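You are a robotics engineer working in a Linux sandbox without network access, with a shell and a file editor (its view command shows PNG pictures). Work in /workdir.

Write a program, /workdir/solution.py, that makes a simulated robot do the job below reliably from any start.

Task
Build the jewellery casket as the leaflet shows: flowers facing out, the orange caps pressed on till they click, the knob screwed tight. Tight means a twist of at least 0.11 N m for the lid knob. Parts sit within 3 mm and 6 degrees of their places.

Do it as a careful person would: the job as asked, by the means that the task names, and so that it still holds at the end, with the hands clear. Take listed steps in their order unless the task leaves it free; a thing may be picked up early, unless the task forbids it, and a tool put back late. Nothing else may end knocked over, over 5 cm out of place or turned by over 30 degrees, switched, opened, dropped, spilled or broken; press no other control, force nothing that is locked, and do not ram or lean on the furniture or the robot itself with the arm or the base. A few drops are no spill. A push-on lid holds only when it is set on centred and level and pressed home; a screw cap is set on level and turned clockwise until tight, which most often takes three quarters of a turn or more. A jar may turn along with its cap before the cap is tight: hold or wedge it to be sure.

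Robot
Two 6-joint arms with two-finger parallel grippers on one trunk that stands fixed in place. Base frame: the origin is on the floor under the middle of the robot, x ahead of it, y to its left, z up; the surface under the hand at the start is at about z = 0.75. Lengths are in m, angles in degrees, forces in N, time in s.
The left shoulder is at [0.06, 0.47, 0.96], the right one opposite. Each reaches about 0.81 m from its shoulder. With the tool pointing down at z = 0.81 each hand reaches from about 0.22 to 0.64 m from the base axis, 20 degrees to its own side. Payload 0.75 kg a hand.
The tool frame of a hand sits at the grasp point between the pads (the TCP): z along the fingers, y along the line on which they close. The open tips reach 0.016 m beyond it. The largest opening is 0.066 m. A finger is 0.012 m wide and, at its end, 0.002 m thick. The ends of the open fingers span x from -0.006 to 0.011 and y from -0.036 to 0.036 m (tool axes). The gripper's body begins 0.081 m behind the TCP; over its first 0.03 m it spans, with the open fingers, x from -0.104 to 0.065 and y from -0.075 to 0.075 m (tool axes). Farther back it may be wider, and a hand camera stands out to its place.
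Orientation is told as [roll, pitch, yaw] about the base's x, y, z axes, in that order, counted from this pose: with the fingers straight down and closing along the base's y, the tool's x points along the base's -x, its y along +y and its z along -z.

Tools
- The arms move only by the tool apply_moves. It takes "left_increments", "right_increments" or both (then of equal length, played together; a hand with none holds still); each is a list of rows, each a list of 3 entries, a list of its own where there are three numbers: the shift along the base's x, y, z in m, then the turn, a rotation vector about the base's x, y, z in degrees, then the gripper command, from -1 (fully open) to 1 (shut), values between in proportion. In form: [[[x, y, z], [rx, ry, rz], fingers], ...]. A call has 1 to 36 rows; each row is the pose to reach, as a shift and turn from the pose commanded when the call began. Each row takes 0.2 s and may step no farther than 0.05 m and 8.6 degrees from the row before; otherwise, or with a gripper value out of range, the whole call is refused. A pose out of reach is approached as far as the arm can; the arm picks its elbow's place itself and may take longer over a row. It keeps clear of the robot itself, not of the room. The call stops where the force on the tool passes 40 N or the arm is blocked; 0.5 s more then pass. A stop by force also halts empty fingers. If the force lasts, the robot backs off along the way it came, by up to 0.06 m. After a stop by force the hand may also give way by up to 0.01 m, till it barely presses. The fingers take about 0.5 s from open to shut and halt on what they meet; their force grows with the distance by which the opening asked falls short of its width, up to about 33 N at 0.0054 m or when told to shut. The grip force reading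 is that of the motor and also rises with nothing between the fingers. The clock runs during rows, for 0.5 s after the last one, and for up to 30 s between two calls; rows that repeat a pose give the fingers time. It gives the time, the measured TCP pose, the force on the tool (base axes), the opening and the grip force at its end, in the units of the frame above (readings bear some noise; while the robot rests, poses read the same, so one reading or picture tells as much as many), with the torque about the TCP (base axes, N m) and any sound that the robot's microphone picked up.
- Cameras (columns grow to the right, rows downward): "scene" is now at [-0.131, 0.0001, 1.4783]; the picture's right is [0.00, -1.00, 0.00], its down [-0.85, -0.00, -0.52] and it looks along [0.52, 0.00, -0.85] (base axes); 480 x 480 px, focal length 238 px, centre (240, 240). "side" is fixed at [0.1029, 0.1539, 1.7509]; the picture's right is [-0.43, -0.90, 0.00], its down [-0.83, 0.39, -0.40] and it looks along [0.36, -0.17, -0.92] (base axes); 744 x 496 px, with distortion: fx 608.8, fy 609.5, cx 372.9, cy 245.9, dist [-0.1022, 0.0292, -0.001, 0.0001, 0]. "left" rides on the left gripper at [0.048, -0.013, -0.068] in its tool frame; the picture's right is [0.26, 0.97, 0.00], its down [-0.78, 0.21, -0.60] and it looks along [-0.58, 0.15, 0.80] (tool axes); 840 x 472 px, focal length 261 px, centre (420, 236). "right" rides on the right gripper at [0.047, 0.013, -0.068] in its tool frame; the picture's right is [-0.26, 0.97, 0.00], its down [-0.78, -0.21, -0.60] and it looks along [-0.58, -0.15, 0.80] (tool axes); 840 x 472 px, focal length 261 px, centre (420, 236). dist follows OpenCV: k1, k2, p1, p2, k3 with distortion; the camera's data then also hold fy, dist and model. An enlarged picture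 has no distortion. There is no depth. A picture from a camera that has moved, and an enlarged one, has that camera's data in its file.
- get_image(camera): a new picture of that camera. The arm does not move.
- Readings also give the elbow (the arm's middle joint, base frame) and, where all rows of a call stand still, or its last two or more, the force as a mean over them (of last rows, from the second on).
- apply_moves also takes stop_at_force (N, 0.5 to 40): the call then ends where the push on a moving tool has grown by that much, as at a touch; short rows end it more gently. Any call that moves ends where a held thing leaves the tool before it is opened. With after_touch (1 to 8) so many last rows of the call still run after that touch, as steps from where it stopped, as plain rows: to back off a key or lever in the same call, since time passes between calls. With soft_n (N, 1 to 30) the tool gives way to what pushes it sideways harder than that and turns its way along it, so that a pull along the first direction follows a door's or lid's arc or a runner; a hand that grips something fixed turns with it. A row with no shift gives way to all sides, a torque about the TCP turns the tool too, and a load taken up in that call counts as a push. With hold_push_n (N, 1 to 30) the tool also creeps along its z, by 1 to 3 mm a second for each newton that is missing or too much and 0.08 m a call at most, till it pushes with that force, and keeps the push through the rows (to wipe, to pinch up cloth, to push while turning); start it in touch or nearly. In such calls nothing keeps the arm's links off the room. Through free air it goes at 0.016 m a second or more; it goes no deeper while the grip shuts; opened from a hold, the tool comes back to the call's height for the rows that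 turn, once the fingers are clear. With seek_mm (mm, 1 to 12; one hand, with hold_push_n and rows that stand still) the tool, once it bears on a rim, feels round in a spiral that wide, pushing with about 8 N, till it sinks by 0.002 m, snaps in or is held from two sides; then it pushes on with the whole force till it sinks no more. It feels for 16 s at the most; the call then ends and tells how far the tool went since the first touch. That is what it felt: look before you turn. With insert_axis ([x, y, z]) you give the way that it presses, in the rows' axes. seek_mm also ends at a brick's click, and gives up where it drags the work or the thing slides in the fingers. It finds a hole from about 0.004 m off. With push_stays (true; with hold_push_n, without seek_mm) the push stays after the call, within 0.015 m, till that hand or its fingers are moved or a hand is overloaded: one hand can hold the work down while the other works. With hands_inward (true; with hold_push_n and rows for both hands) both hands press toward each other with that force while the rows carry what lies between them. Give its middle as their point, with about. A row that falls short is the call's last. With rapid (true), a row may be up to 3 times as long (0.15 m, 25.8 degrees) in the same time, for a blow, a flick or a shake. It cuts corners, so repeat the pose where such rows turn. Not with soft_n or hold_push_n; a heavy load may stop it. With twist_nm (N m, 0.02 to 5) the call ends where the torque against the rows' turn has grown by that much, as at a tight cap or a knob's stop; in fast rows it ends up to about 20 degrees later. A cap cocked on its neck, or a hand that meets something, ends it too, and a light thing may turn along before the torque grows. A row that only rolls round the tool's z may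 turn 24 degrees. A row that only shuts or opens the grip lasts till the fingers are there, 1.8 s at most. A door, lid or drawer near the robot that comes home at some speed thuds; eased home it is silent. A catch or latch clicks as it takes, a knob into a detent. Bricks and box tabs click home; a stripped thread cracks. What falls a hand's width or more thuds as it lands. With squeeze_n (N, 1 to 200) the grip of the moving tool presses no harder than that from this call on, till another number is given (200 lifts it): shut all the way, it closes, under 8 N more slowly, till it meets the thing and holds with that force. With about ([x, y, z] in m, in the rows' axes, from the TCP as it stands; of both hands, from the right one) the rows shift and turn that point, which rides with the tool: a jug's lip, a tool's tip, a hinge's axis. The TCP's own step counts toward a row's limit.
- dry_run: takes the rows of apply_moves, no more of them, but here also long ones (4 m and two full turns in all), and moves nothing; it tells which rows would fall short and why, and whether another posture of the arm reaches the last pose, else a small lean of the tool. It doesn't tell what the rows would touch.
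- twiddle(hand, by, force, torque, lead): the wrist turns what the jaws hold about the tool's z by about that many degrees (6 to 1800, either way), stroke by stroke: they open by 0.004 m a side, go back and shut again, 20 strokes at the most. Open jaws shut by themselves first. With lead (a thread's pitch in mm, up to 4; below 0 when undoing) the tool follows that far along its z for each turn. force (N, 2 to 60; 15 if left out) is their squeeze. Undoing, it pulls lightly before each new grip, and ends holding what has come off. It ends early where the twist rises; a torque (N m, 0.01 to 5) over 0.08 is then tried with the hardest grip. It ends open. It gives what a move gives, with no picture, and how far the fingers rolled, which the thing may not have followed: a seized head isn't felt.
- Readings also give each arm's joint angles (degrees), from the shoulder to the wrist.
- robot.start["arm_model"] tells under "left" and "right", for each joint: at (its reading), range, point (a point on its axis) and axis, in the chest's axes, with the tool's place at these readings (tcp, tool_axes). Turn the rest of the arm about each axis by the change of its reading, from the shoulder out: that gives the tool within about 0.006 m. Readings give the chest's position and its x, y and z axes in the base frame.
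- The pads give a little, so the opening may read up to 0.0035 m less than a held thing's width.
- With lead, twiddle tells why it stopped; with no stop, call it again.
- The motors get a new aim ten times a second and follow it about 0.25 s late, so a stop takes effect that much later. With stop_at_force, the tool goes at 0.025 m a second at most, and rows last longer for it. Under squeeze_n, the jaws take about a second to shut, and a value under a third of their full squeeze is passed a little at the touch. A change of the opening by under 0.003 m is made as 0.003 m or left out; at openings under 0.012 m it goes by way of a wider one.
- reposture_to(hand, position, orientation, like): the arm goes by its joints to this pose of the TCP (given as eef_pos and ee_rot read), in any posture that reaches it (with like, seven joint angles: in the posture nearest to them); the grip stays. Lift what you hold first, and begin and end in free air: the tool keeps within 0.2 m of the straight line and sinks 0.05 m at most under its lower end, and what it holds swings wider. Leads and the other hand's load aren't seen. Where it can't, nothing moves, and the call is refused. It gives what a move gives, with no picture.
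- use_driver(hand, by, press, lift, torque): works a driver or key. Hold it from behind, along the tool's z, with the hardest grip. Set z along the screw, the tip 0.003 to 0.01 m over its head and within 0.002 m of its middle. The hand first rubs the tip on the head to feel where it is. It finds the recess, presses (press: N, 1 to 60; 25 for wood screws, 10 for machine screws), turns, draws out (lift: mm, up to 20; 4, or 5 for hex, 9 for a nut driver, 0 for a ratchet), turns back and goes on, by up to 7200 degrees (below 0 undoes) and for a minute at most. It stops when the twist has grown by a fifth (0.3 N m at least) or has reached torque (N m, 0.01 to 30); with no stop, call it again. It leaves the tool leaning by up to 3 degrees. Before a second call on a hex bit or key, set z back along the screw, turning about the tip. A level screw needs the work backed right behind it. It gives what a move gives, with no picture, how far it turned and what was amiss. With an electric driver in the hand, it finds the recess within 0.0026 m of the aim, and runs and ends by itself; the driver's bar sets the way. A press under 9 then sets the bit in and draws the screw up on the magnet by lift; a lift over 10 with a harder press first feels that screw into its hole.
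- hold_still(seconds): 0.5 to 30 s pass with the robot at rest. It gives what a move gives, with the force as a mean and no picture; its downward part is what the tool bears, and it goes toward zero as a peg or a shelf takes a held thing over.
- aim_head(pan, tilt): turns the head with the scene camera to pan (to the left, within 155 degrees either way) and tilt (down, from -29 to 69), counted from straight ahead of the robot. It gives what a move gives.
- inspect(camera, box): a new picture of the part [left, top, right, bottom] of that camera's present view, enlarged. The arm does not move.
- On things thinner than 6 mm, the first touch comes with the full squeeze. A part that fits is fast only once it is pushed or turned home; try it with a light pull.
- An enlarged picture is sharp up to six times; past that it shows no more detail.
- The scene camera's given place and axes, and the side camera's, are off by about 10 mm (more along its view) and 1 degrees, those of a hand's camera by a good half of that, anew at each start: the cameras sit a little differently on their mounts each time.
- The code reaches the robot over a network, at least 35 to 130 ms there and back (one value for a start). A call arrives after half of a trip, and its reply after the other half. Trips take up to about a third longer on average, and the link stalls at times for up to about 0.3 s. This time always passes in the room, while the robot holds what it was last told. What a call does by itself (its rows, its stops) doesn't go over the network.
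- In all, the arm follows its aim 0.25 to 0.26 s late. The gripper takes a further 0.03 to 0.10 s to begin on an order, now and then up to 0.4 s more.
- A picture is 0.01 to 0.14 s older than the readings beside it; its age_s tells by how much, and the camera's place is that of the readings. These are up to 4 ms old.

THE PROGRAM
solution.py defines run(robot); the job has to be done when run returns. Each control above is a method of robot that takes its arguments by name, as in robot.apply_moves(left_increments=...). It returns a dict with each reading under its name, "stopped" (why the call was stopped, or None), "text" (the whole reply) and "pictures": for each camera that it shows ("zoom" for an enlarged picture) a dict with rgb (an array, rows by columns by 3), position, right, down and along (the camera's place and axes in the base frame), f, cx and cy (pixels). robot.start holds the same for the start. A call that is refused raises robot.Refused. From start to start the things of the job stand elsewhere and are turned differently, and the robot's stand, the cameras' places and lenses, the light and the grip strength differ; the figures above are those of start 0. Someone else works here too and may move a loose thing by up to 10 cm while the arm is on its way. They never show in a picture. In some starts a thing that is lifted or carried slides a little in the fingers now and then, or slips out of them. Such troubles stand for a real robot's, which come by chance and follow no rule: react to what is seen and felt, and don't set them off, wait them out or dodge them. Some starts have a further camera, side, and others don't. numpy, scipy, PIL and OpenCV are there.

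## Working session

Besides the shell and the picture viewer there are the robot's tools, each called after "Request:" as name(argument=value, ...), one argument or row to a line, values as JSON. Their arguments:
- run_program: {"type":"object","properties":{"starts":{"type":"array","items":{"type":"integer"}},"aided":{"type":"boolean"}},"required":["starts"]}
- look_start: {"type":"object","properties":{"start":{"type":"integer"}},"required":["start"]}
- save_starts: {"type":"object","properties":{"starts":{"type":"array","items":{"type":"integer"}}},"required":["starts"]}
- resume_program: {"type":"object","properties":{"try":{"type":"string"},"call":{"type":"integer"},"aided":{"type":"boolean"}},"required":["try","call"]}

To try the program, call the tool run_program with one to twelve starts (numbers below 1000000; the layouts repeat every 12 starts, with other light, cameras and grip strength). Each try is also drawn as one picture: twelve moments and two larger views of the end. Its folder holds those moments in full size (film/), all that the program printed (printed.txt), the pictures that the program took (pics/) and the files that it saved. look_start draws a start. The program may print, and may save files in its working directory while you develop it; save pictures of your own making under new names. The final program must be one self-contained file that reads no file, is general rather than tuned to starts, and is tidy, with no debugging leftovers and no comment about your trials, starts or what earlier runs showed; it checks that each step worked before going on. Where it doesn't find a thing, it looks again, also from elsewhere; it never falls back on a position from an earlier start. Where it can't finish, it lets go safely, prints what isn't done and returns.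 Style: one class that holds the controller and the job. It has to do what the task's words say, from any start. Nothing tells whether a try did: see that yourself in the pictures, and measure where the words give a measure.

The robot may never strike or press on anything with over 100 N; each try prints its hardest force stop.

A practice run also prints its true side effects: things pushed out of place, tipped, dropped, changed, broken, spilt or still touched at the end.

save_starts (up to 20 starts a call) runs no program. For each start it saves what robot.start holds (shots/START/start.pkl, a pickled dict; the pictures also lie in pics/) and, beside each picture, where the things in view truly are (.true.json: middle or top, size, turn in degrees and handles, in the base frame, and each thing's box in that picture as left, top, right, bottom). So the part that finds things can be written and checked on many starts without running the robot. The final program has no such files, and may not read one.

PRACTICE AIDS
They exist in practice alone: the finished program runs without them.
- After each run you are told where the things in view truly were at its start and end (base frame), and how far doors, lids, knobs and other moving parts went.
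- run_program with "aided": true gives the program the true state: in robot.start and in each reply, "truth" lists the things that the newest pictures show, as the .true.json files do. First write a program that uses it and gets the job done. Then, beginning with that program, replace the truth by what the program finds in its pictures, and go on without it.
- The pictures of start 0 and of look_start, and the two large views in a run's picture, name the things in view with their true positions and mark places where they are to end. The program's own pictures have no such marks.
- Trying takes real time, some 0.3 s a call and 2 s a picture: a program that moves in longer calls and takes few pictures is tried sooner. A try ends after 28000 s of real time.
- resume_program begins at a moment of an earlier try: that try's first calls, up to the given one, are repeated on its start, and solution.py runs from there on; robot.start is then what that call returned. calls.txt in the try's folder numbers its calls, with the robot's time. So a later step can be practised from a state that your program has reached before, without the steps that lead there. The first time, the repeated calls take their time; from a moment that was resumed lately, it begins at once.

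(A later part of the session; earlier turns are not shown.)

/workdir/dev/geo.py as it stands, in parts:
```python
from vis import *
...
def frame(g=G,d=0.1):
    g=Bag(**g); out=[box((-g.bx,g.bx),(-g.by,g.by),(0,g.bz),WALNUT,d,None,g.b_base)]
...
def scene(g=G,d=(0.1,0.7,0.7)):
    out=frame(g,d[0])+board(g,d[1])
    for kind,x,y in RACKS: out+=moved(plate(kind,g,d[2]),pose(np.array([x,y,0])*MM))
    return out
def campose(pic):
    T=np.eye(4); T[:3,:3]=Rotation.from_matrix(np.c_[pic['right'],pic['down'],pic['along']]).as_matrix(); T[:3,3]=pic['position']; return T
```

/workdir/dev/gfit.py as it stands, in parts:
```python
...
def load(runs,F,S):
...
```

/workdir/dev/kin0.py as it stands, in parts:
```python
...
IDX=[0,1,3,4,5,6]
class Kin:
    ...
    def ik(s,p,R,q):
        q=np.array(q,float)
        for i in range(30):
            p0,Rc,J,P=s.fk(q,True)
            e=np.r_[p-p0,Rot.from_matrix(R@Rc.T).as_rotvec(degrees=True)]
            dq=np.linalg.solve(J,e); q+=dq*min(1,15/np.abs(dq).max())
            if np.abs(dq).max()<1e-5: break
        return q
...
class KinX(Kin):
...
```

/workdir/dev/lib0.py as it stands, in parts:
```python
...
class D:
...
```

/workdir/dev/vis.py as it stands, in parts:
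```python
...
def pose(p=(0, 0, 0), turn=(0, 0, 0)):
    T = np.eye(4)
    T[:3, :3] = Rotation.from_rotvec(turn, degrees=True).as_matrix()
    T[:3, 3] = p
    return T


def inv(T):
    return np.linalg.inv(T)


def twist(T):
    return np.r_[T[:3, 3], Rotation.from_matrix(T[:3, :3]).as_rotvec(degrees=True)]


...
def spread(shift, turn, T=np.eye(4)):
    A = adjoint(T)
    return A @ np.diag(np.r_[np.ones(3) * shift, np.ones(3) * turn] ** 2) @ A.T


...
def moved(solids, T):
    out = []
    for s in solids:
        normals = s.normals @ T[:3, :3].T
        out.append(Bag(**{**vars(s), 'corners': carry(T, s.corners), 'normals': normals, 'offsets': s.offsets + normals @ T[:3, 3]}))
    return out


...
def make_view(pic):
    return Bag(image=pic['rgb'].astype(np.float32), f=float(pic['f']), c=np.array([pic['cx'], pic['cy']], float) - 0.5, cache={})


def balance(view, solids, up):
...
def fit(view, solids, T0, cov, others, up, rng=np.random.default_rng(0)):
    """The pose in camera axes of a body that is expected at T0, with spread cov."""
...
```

```bash
cd /workdir; cat runs/007*/log.txt; cd dev; python3 - <<'EOF'
import re
s=open('geo.py').read()
s=re.sub(r"G=dict\(.*?\)\n","""G=dict(bx=62,by=87,bz=10,top=61,gx=46,gy=71,ox=58,oy=83,lipx=53,lipy=78,lix=47,liy=72,ix=42,iy=67,
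  pegx=50,pegy=75,pegr=2.55,pegr2=1.5,pegz1=66.7,pegz=68.8,
  r_in=3,r_out=7,r_h=15,r_mid=16,r_a=34,r_b=62,
  j_len=20,j_gap=1.5,j_w=6.3,j_h=4.5,k_long=35,k_short=35,k_in=3,k_out=9,k_h=9.6,
  LP=70.4,SP=45.4,PH=50.8,PT=2.5,LD=71.5,SD=46.4,DH=41.8,DT=2.5,slot=3.05,slot_y=25,slot_z=21,board_t=8,b_base=1.6,b_post=.4,b_rail=.5,b_jig=.5,b_plate=.4)
""",s,count=1,flags=re.S)
open('geo.py','w').write(s)
EOF
cat > t2.py <<'EOF'
from geo import *
import pickle,time,sys
from kin0 import KinX,IDX
np.set_printoptions(precision=2,suppress=True,linewidth=200)
MOUNT={}
for h,sg in (('left',1),('right',-1)):
    M=np.eye(4); c=np.array([0.048,-0.013*sg,-0.068]); 
    st=pickle.load(open('../shots/0/start.pkl','rb')); k=KinX(st,h); m=st['arm_model'][h]
    T=np.eye(4); T[:3,:3]=Rotation.from_matrix(np.array(m['tool_axes']).T).as_matrix(); T[:3,3]=np.array(m['tcp'])+st['chest position']
    MOUNT[h]=inv(T)@campose(st['pictures'][h])
if __name__=='__main__':
  print(MOUNT)
  S=scene(d=(0.1,0.5,0.5))
  for run,F in (('007_start5',[0.436,0.1,0.758]),('007_start7',[0.436,0.15,0.758])):
    F=pose(F); out=[]; D=pickle.load(open(f'../runs/{run}/data.pkl','rb'))
    first=None
    for p in D['pics']:
        v=make_view(p); T0=inv(campose(p))@F; h=p['cam']
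        balance(v,moved(S,T0),T0[:3,2])
        r=fit(v,S,T0,spread(0.008,3,inv(T0)),[],T0[:3,2])
        k=KinX(st,h); q0=np.array(p['state'][h+'_joint angles'])[IDX]
        Tr=campose(p)@inv(MOUNT[h]); Tt=F@inv(r.T)@inv(MOUNT[h])
        qr=k.ik(Tr[:3,3],Tr[:3,:3],q0); qt=k.ik(Tt[:3,3],Tt[:3,:3],q0)
        out.append(dict(tag=p['tag'],h=h,T=F@inv(r.T),Tr=campose(p),qr=qr,qt=qt,q0=q0,cov=r.cov,share=r.share,state=p['state']))
        if p['tag']=='s':
            if first is None: first=(p['qc'],qr,qt); print('e0',p['qc']-qr)
            print('%5.2f'%(p['qc']-first[0]).sum(),'read',qr-first[1],'true',qt-first[2])
        else: print(p['tag'],twist(inv(campose(p))@F@inv(r.T))*[1e3,1e3,1e3,1,1,1],round(r.share,2),r.count,qr-q0)
    pickle.dump(out,open(f'/tmp/{run}.pkl','wb'))
EOF
python3 t2.py
```

```text
{'left': array([[ 0.26, -0.77, -0.58,  0.05],
       [ 0.97,  0.2 ,  0.15, -0.01],
       [ 0.  , -0.6 ,  0.8 , -0.07],
       [ 0.  ,  0.  ,  0.  ,  1.  ]]), 'right': array([[-0.26, -0.77, -0.58,  0.05],
       [ 0.97, -0.21, -0.15,  0.01],
       [-0.  , -0.6 ,  0.8 , -0.07],
       [ 0.  ,  0.  ,  0.  ,  1.  ]])}
left_g-1 [ 5.51 -0.02 -0.58  3.06 -0.33  1.02] 0.44 409 [-0.33  0.01 -0.03  0.19 -0.1  -0.26]
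left_g-0.3 [ 4.94  0.06 -0.59  3.09 -0.21  1.04] 0.42 390 [-0.27  0.08 -0.01  0.19 -0.09 -0.31]
left_g0.4 [ 5.16 -0.09 -0.67  3.03 -0.24  1.03] 0.44 405 [-0.28  0.05  0.04  0.2  -0.09 -0.31]
left_g0.85 [ 4.98 -0.17 -0.82  3.01 -0.2   1.02] 0.47 434 [-0.35  0.03  0.05  0.22 -0.08 -0.29]
left_g1 [ 5.05 -0.2  -0.79  2.98 -0.2   1.02] 0.48 445 [-0.34  0.02  0.07  0.22 -0.08 -0.28]
left_p0 [-0.83 -2.79  0.68  0.36  1.05  2.13] 0.57 215 [-0.31 -0.51  0.85  0.13 -0.47 -0.24]
left_p1 [ 7.09 -6.38 -2.85  1.17 -2.84 -0.67] 0.71 383 [ 0.15 -0.04  0.03 -0.03  0.02  0.17]
left_p2 [-2.37 -2.42 -3.93  1.59  1.15  1.71] 0.69 355 [-0.33 -0.18  0.74  0.45 -0.31 -0.63]
left_p3 [ 7.15 -3.28 -2.17  0.22 -2.25 -0.85] 0.6 205 [ 0.11 -0.13  0.   -0.11  0.02  0.27]
left_p4 [ 7.09 -1.11  4.95  2.37  1.16  1.31] 0.64 412 [-0.26 -0.18  0.08  0.33 -0.04 -0.37]
left_p5 [ -3.31 -11.79   0.16  -0.85  -1.67  -0.72] 0.61 544 [ 0.14 -0.34  0.69 -0.31 -0.37  0.64]
left_p6 [ 1.08 -0.71 -0.48  2.69  0.69  1.62] 0.67 273 [-0.52 -0.11  0.14  0.19 -0.07 -0.45]
left_p7 [ 4.73  1.29 -1.14  3.4  -0.36  1.03] 0.46 354 [-0.27  0.01  0.01  0.13  0.07 -0.29]
left_p8 [ 7.05 -7.63 -1.66  1.09 -3.36 -0.54] 0.68 414 [0.09 0.05 0.   0.03 0.01 0.16]
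right_g-1 [ 4.91  0.03 -0.85  0.15 -3.1   5.49] 0.52 338 [-0.24  0.13 -0.12 -0.03  0.24 -0.29]
right_g-0.3 [ 4.96 -0.03 -0.88  0.11 -3.09  5.5 ] 0.45 294 [-0.23  0.1  -0.15  0.02  0.22 -0.26]
right_g0.4 [ 5.05 -0.07 -0.71  0.11 -3.04  5.48] 0.38 245 [-0.24  0.11 -0.09  0.03  0.22 -0.27]
right_g0.85 [ 5.11  0.12 -0.74  0.2  -3.11  5.55] 0.42 272 [-0.22  0.03 -0.13 -0.03  0.21 -0.26]
right_g1 [ 5.25 -0.12 -0.62  0.17 -3.13  5.57] 0.39 253 [-0.21  0.07 -0.11 -0.03  0.19 -0.26]
right_p0 [10.03  0.47  0.36 -1.01 -3.69  5.03] 0.7 444 [-0.27  0.67 -1.16 -0.15  0.54 -0.24]
right_p1 [ 4.55  3.49  1.87  0.82 -3.95  4.7 ] 0.67 165 [ 0.04  0.05 -0.08  0.03  0.03  0.1 ]
right_p2 [ 5.51  4.71 -0.14  0.86 -3.73  5.13] 0.63 315 [ 0.03 -0.01 -0.    0.12 -0.1  -0.04]
right_p3 [ 8.63  1.22 -0.69 -1.15 -4.03  4.9 ] 0.72 355 [-0.13  0.6  -1.1  -0.42  0.52  0.21]
right_p4 [ 5.75  0.68 -1.83  0.09 -3.67  5.4 ] 0.72 366 [-0.2  -0.03  0.03  0.04  0.01 -0.26]
right_p5 [ 8.84  3.75  1.38 -0.75 -4.46  4.82] 0.56 436 [ 0.14  0.5  -0.84 -0.1   0.29 -0.01]
right_p6 [ 4.11  2.62 -0.05  0.8  -3.48  5.23] 0.71 182 [-0.14 -0.   -0.06  0.05  0.08 -0.1 ]
right_p7 [ 4.89 -0.5  -1.05  0.15 -3.11  5.51] 0.49 292 [-0.25  0.1  -0.17 -0.07  0.24 -0.36]
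right_p8 [ 8.51 -0.65  1.71 -1.07 -3.25  4.96] 0.8 328 [-0.12  0.85 -1.5  -0.2   0.65 -0.39]
e0 [ 0.15 -0.49 -0.43  0.15 -0.46 -0.34]
 0.00 read [0. 0. 0. 0. 0. 0.] true [0. 0. 0. 0. 0. 0.]
 0.15 read [ 0.01  0.03 -0.05  0.   -0.01  0.  ] true [ 0.01 -0.01  0.02  0.01 -0.07 -0.01]
 0.30 read [ 0.02  0.03 -0.05  0.   -0.02 -0.  ] true [ 0.04  0.01 -0.02 -0.02 -0.07  0.02]
 0.45 read [ 0.03  0.06 -0.1   0.01 -0.02  0.  ] true [ 0.02  0.02 -0.02  0.03 -0.1  -0.04]
 0.60 read [ 0.04  0.06 -0.11 -0.   -0.04  0.02] true [ 0.02  0.05 -0.07  0.05 -0.08 -0.05]
 0.75 read [ 0.14  0.11 -0.14 -0.05 -0.57  0.5 ] true [ 0.15 -0.02  0.11 -0.05 -0.82  0.45]
 0.90 read [ 0.15  0.11 -0.13 -0.06 -0.56  0.51] true [ 0.17  0.    0.07 -0.08 -0.76  0.49]
 1.05 read [ 0.15  0.13 -0.13 -0.06 -0.55  0.5 ] true [ 0.12  0.08 -0.04  0.02 -0.64  0.4 ]
 1.20 read [ 0.18  0.15 -0.18 -0.19 -0.5   1.12] true [ 0.17  0.07 -0.02 -0.15 -0.66  1.04]
 1.05 read [ 0.19  0.16 -0.21 -0.19 -0.49  1.12] true [ 0.18  0.09 -0.05 -0.15 -0.63  1.03]
 0.90 read [ 0.24  0.15 -0.23 -0.21 -0.13  0.96] true [ 0.15  0.14 -0.13 -0.09 -0.21  0.78]
 0.75 read [ 0.24  0.16 -0.22 -0.21 -0.14  0.95] true [ 0.19  0.12 -0.11 -0.14 -0.25  0.82]
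 0.60 read [ 0.24  0.19 -0.27 -0.21 -0.12  0.95] true [ 0.2   0.12 -0.09 -0.16 -0.27  0.82]
 0.45 read [ 0.23  0.15 -0.13 -0.2  -0.51  0.41] true [ 0.23  0.12 -0.07 -0.2  -0.63  0.39]
 0.30 read [ 0.23  0.16 -0.11 -0.19 -0.52  0.41] true [ 0.21  0.14 -0.07 -0.16 -0.61  0.36]
 0.15 read [ 0.23  0.17 -0.11 -0.19 -0.52  0.41] true [ 0.22  0.16 -0.07 -0.17 -0.6   0.36]
 0.00 read [ 0.23  0.15 -0.1   0.12 -0.51 -0.16] true [ 0.27  0.14 -0.05  0.06 -0.63 -0.12]
-0.15 read [ 0.23  0.17 -0.11  0.12 -0.51 -0.15] true [ 0.23  0.19 -0.09  0.13 -0.59 -0.18]
-0.30 read [ 0.22  0.18 -0.11  0.13 -0.51 -0.16] true [ 0.21  0.24 -0.17  0.15 -0.51 -0.19]
-0.15 read [ 0.22  0.19 -0.12  0.13 -0.49 -0.16] true [ 0.24  0.2  -0.1   0.1  -0.57 -0.14]
 0.00 read [ 0.22  0.2  -0.12  0.13 -0.49 -0.16] true [ 0.21  0.25 -0.16  0.16 -0.51 -0.2 ]
 0.15 read [ 0.22  0.26 -0.2   0.1  -0.24 -0.13] true [ 0.23  0.21 -0.08  0.09 -0.38 -0.15]
 0.30 read [ 0.23  0.27 -0.23  0.09 -0.2  -0.13] true [ 0.23  0.23 -0.11  0.09 -0.32 -0.16]
 0.45 read [ 0.24  0.29 -0.23  0.08 -0.07 -0.12] true [ 0.18  0.27 -0.12  0.16 -0.19 -0.26]
 0.60 read [ 0.23  0.3  -0.23  0.08 -0.06 -0.13] true [ 0.21  0.25 -0.1   0.1  -0.19 -0.2 ]
 0.75 read [ 0.21  0.25 -0.07  0.09 -0.02 -0.19] true [ 0.21  0.24 -0.06  0.08 -0.1  -0.2 ]
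 0.90 read [ 0.22  0.31 -0.17  0.04  0.26 -0.17] true [ 0.16  0.31 -0.12  0.12  0.2  -0.29]
 1.05 read [ 0.21  0.28 -0.11 -0.01  0.48 -0.15] true [ 0.24  0.28 -0.11 -0.07  0.42 -0.13]
 1.20 read [ 0.21  0.29 -0.13 -0.02  0.51 -0.14] true [ 0.22  0.28 -0.1  -0.05  0.44 -0.16]
 1.05 read [ 0.2   0.29 -0.11 -0.02  0.51 -0.15] true [ 0.22  0.3  -0.11 -0.05  0.46 -0.14]
 0.90 read [ 0.2   0.29 -0.12 -0.02  0.52 -0.15] true [ 0.2   0.33 -0.16 -0.02  0.52 -0.16]
 0.75 read [ 0.22  0.3  -0.1  -0.02  0.28 -0.14] true [ 0.15  0.36 -0.16  0.08  0.3  -0.29]
 0.60 read [ 0.22  0.31 -0.1  -0.02  0.28 -0.15] true [ 0.19  0.33 -0.1  -0.    0.25 -0.22]
 0.45 read [ 0.22  0.31 -0.1  -0.02  0.28 -0.15] true [ 0.19  0.34 -0.11  0.    0.24 -0.23]
 0.30 read [ 0.21  0.32 -0.11 -0.02  0.27 -0.16] true [ 0.19  0.38 -0.21 -0.01  0.33 -0.19]
 0.15 read [ 0.22  0.34 -0.15 -0.03  0.27 -0.15] true [ 0.2   0.39 -0.23 -0.03  0.33 -0.16]
 0.00 read [ 0.21  0.39 -0.43 -0.04  0.22 -0.15] true [ 0.18  0.37 -0.38  0.02  0.18 -0.24]
-0.15 read [ 0.2   0.39 -0.42 -0.04  0.09 -0.16] true [ 0.21  0.35 -0.36 -0.03  0.03 -0.18]
-0.30 read [ 0.2   0.41 -0.46 -0.02  0.09 -0.18] true [ 0.2   0.36 -0.37 -0.03  0.01 -0.2 ]
-0.15 read [ 0.19  0.42 -0.47 -0.01  0.08 -0.19] true [ 0.18  0.41 -0.45  0.01  0.07 -0.23]
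 0.00 read [ 0.2   0.42 -0.45 -0.01  0.   -0.2 ] true [ 0.19  0.38 -0.37 -0.   -0.08 -0.23]
left_g-1 [  4.61   3.8  -14.92   2.76  -0.89  -1.78] 0.43 386 [ 0.    0.36 -0.48  0.11  0.09  0.04]
left_g-0.3 [  4.44   4.06 -14.79   2.81  -0.88  -1.79] 0.44 399 [-0.03  0.36 -0.43  0.1   0.14  0.  ]
left_g0.4 [  4.17   3.7  -15.18   2.72  -0.85  -1.77] 0.45 408 [-0.08  0.39 -0.45  0.11  0.15  0.06]
left_g0.85 [  4.42   4.05 -15.07   2.81  -0.82  -1.76] 0.46 410 [-0.06  0.38 -0.48  0.06  0.21 -0.  ]
left_g1 [  4.39   4.03 -15.16   2.78  -0.84  -1.77] 0.46 418 [ 0.02  0.29 -0.46  0.11  0.21  0.05]
left_p0 [ -1.21   4.61 -13.84   2.2    1.95   0.56] 0.54 196 [-0.03 -0.15  0.25  0.09 -0.17  0.1 ]
left_p1 [  4.66  -3.25 -15.64  -1.11  -1.84  -2.2 ] 0.68 341 [ 0.42  0.34 -0.38 -0.06  0.14  0.53]
left_p2 [ -4.2    6.07 -19.42   3.05   0.99  -0.51] 0.69 360 [-0.05 -0.01  0.31  0.3  -0.27 -0.25]
left_p3 [  6.64   1.06 -16.99  -1.83  -0.39  -1.76] 0.65 209 [ 0.41  0.09 -0.3  -0.2   0.01  0.65]
left_p4 [  6.29   3.21 -10.91   2.31   1.4   -1.52] 0.6 420 [ 0.01  0.23 -0.5   0.4   0.29 -0.37]
left_p5 [ -6.01  -4.99 -13.32  -1.27   0.82  -1.99] 0.63 571 [ 0.39 -0.01  0.32 -0.33 -0.15  0.53]
left_p6 [  1.21   5.73 -13.89   3.4    0.21  -1.04] 0.62 238 [-0.08  0.17 -0.13  0.17  0.05  0.01]
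left_p7 [  3.98   4.31 -15.79   3.07  -1.14  -1.66] 0.43 323 [ 0.03  0.3  -0.36  0.04  0.11  0.02]
left_p8 [  4.03  -6.15 -13.03  -1.04  -2.53  -2.09] 0.68 422 [ 0.37  0.33 -0.39 -0.01  0.28  0.4 ]
right_g-1 [-8.1   0.08 -9.06  2.47 -0.35  1.12] 0.55 376 [ 0.1  -0.5   0.76  0.07 -0.27  0.08]
right_g-0.3 [-8.26  0.13 -9.04  2.52 -0.36  1.14] 0.53 365 [ 0.11 -0.42  0.72  0.06 -0.23  0.08]
right_g0.4 [-8.36 -0.09 -9.14  2.46 -0.37  1.15] 0.49 340 [ 0.02 -0.38  0.63  0.05 -0.21  0.07]
right_g0.85 [-7.94 -0.03 -8.88  2.5  -0.39  1.14] 0.52 358 [ 0.02 -0.45  0.8   0.07 -0.2   0.06]
right_g1 [-7.98 -0.17 -8.86  2.48 -0.4   1.15] 0.54 371 [ 0.07 -0.42  0.75  0.05 -0.18  0.01]
right_p0 [ -9.11  -7.53 -10.88  -0.32   1.11   1.96] 0.66 392 [ 0.06  0.15 -0.29 -0.09  0.21 -0.03]
right_p1 [-0.83 -1.69 -8.08  0.88 -2.47 -0.74] 0.65 187 [ 0.35 -0.48  0.91  0.03 -0.42  0.31]
right_p2 [  0.59  -1.9  -12.66   1.51  -2.35   0.27] 0.67 314 [ 0.33 -0.54  1.01  0.26 -0.51 -0.02]
right_p3 [ -9.68  -4.41 -11.14  -0.93   0.18   2.18] 0.77 354 [ 0.04  0.11 -0.23 -0.23  0.14  0.1 ]
right_p4 [-8.33 -2.51 -4.85  1.79 -1.85  1.16] 0.72 410 [ 0.14 -0.43  0.71 -0.09 -0.16  0.29]
right_p5 [  0.23 -12.66  -8.15  -1.59  -1.     1.73] 0.7 494 [ 0.4   0.21 -0.37 -0.15  0.2   0.32]
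right_p6 [-3.38  0.18 -8.79  2.45 -1.69  0.24] 0.7 215 [ 0.18 -0.52  0.83  0.02 -0.21  0.18]
right_p7 [-7.91 -1.06 -9.4   2.39 -0.46  1.14] 0.53 296 [ 0.07 -0.32  0.57  0.07 -0.1   0.04]
right_p8 [-9.69 -8.94 -9.3  -0.32  1.7   1.66] 0.75 308 [ 0.11  0.31 -0.5  -0.22  0.23 -0.01]
e0 [-0.12 -0.45 -0.28  0.2  -0.4  -0.61]
 0.00 read [0. 0. 0. 0. 0. 0.] true [0. 0. 0. 0. 0. 0.]
 0.15 read [ 0.19  0.05 -0.12  0.01 -0.01  0.  ] true [ 0.2   0.01 -0.08 -0.04 -0.03  0.07]
 0.30 read [ 0.27  0.05 -0.17  0.01 -0.    0.01] true [ 0.26  0.02 -0.1   0.   -0.06  0.01]
 0.45 read [ 0.32  0.16 -0.39  0.1  -0.03 -0.27] true [ 0.34  0.15 -0.35  0.1  -0.04 -0.24]
 0.60 read [ 0.63  0.19 -0.47 -0.01 -0.02 -0.09] true [ 0.57  0.24 -0.5   0.14  0.06 -0.25]
 0.75 read [ 0.87  0.24 -0.53 -0.11 -0.02  0.21] true [ 0.91  0.23 -0.53 -0.16 -0.03  0.27]
 0.90 read [ 1.    0.3  -0.63 -0.2   0.07  0.24] true [ 1.04  0.18 -0.46 -0.25 -0.09  0.25]
 1.05 read [ 1.1   0.33 -0.66 -0.23  0.05  0.23] true [ 1.17  0.19 -0.51 -0.3  -0.08  0.29]
 1.20 read [ 1.3   0.31 -0.62 -0.24  0.02  0.26] true [ 1.37  0.24 -0.61 -0.34  0.02  0.37]
 1.05 read [ 1.31  0.33 -0.64 -0.24  0.03  0.27] true [ 1.32  0.29 -0.63 -0.24  0.03  0.25]
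 0.90 read [ 1.3   0.34 -0.63 -0.24  0.02  0.19] true [ 1.34  0.25 -0.55 -0.27 -0.06  0.22]
 0.75 read [ 1.2   0.36 -0.72 -0.24  0.08  0.04] true [ 1.23  0.29 -0.6  -0.26 -0.02  0.04]
 0.60 read [ 1.1   0.41 -0.66 -0.17 -0.15  0.07] true [ 1.09  0.32 -0.57 -0.14 -0.2  -0.01]
 0.45 read [ 0.89  0.38 -0.62 -0.16 -0.15  0.01] true [ 0.91  0.39 -0.61 -0.12 -0.19 -0.01]
 0.30 read [ 0.77  0.36 -0.54 -0.13 -0.24 -0.13] true [ 0.75  0.4  -0.6  -0.08 -0.19 -0.19]
 0.15 read [ 0.72  0.41 -0.59 -0.27 -0.17  0.07] true [ 0.72  0.41 -0.58 -0.23 -0.19  0.06]
 0.00 read [ 0.55  0.41 -0.58 -0.28 -0.15  0.08] true [ 0.59  0.42 -0.57 -0.28 -0.19  0.13]
-0.15 read [ 0.39  0.42 -0.57 -0.31 -0.18  0.06] true [ 0.34  0.46 -0.63 -0.24 -0.1   0.01]
-0.30 read [ 0.19  0.45 -0.55 -0.19 -0.24  0.01] true [ 0.14  0.46 -0.55 -0.07 -0.25 -0.1 ]
-0.15 read [ 0.17  0.45 -0.51 -0.19 -0.26 -0.  ] true [ 0.11  0.5  -0.57 -0.04 -0.19 -0.12]
 0.00 read [ 0.18  0.45 -0.46 -0.06 -0.32 -0.1 ] true [ 0.15  0.47 -0.48  0.   -0.29 -0.13]
 0.15 read [ 0.18  0.48 -0.47 -0.07 -0.32 -0.09] true [ 0.13  0.49 -0.47  0.03 -0.28 -0.15]
 0.30 read [ 0.18  0.5  -0.47 -0.07 -0.32 -0.1 ] true [ 0.11  0.55 -0.53  0.06 -0.21 -0.17]
 0.45 read [ 0.18  0.5  -0.57  0.34 -0.1  -0.18] true [ 0.18  0.46 -0.48  0.36 -0.16 -0.2 ]
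 0.60 read [ 0.18  0.5  -0.59  0.35 -0.08 -0.19] true [ 0.13  0.52 -0.58  0.45 -0.07 -0.27]
 0.75 read [ 0.18  0.53 -0.66  0.35 -0.01 -0.2 ] true [ 0.17  0.51 -0.63  0.38  0.   -0.18]
 0.90 read [ 0.18  0.5  -0.63  0.75 -0.   -0.18] true [ 0.17  0.52 -0.63  0.78 -0.02 -0.17]
 1.05 read [ 0.19  0.53 -0.6   0.76 -0.05  0.06] true [ 0.16  0.53 -0.61  0.8  -0.02  0.05]
 1.20 read [ 0.21  0.53 -0.6   0.76 -0.04  0.07] true [ 0.18  0.53 -0.6   0.8  -0.03  0.05]
 1.05 read [ 0.2   0.54 -0.61  0.76 -0.03  0.06] true [ 0.2   0.53 -0.59  0.78 -0.04  0.08]
 0.90 read [ 0.2   0.56 -0.62  0.8  -0.03  0.06] true [ 0.22  0.5  -0.53  0.8  -0.12  0.09]
 0.75 read [ 0.21  0.56 -0.59  0.81 -0.06  0.06] true [ 0.21  0.53 -0.54  0.82 -0.1   0.08]
 0.60 read [ 0.19  0.62 -0.65  0.3  -0.04  0.24] true [ 0.21  0.58 -0.65  0.27  0.01  0.32]
 0.45 read [ 0.2   0.61 -0.65  0.35 -0.03  0.25] true [ 0.2   0.6  -0.66  0.37  0.02  0.3 ]
 0.30 read [ 0.2   0.61 -0.63  0.37 -0.05  0.12] true [ 0.19  0.64 -0.7   0.4   0.07  0.17]
 0.15 read [ 0.2   0.61 -0.59  0.   -0.07  0.03] true [ 0.17  0.6  -0.6   0.06 -0.04 -0.03]
 0.00 read [ 0.2   0.62 -0.57  0.03 -0.07  0.03] true [ 0.19  0.58 -0.54  0.07 -0.08  0.01]
-0.15 read [ 0.2   0.62 -0.53  0.03 -0.1   0.03] true [ 0.16  0.63 -0.57  0.11 -0.03 -0.03]
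-0.30 read [ 0.19  0.57 -0.5  -0.52 -0.06  0.09] true [ 0.16  0.65 -0.59 -0.42 -0.02  0.02]
-0.15 read [ 0.2   0.59 -0.51 -0.46 -0.06  0.1 ] true [ 0.2   0.63 -0.56 -0.42 -0.05  0.08]
 0.00 read [ 0.25  0.63 -0.56 -0.44 -0.06  0.09] true [ 0.28  0.58 -0.49 -0.46 -0.13  0.12]
```

```bash
cd /workdir; ls; ls dev runs; wc -l dev/*.py
```

```text
dev
pics
runs
shots
solution.py
start0
dev:
__pycache__
geo.py
gfit.py
kin0.py
lib0.py
sheet.py
sysid.py
sysid2.py
sysid3.py
t1.py
t2.py
vis.py

runs:
002_start0
003_start5
004_start5
005_start5
005_start9
006_start5
007_start5
007_start7
   38 dev/geo.py
   62 dev/gfit.py
   43 dev/kin0.py
   43 dev/lib0.py
   17 dev/sheet.py
   15 dev/sysid.py
   19 dev/sysid2.py
   13 dev/sysid3.py
   15 dev/t1.py
   29 dev/t2.py
  279 dev/vis.py
  573 total
```

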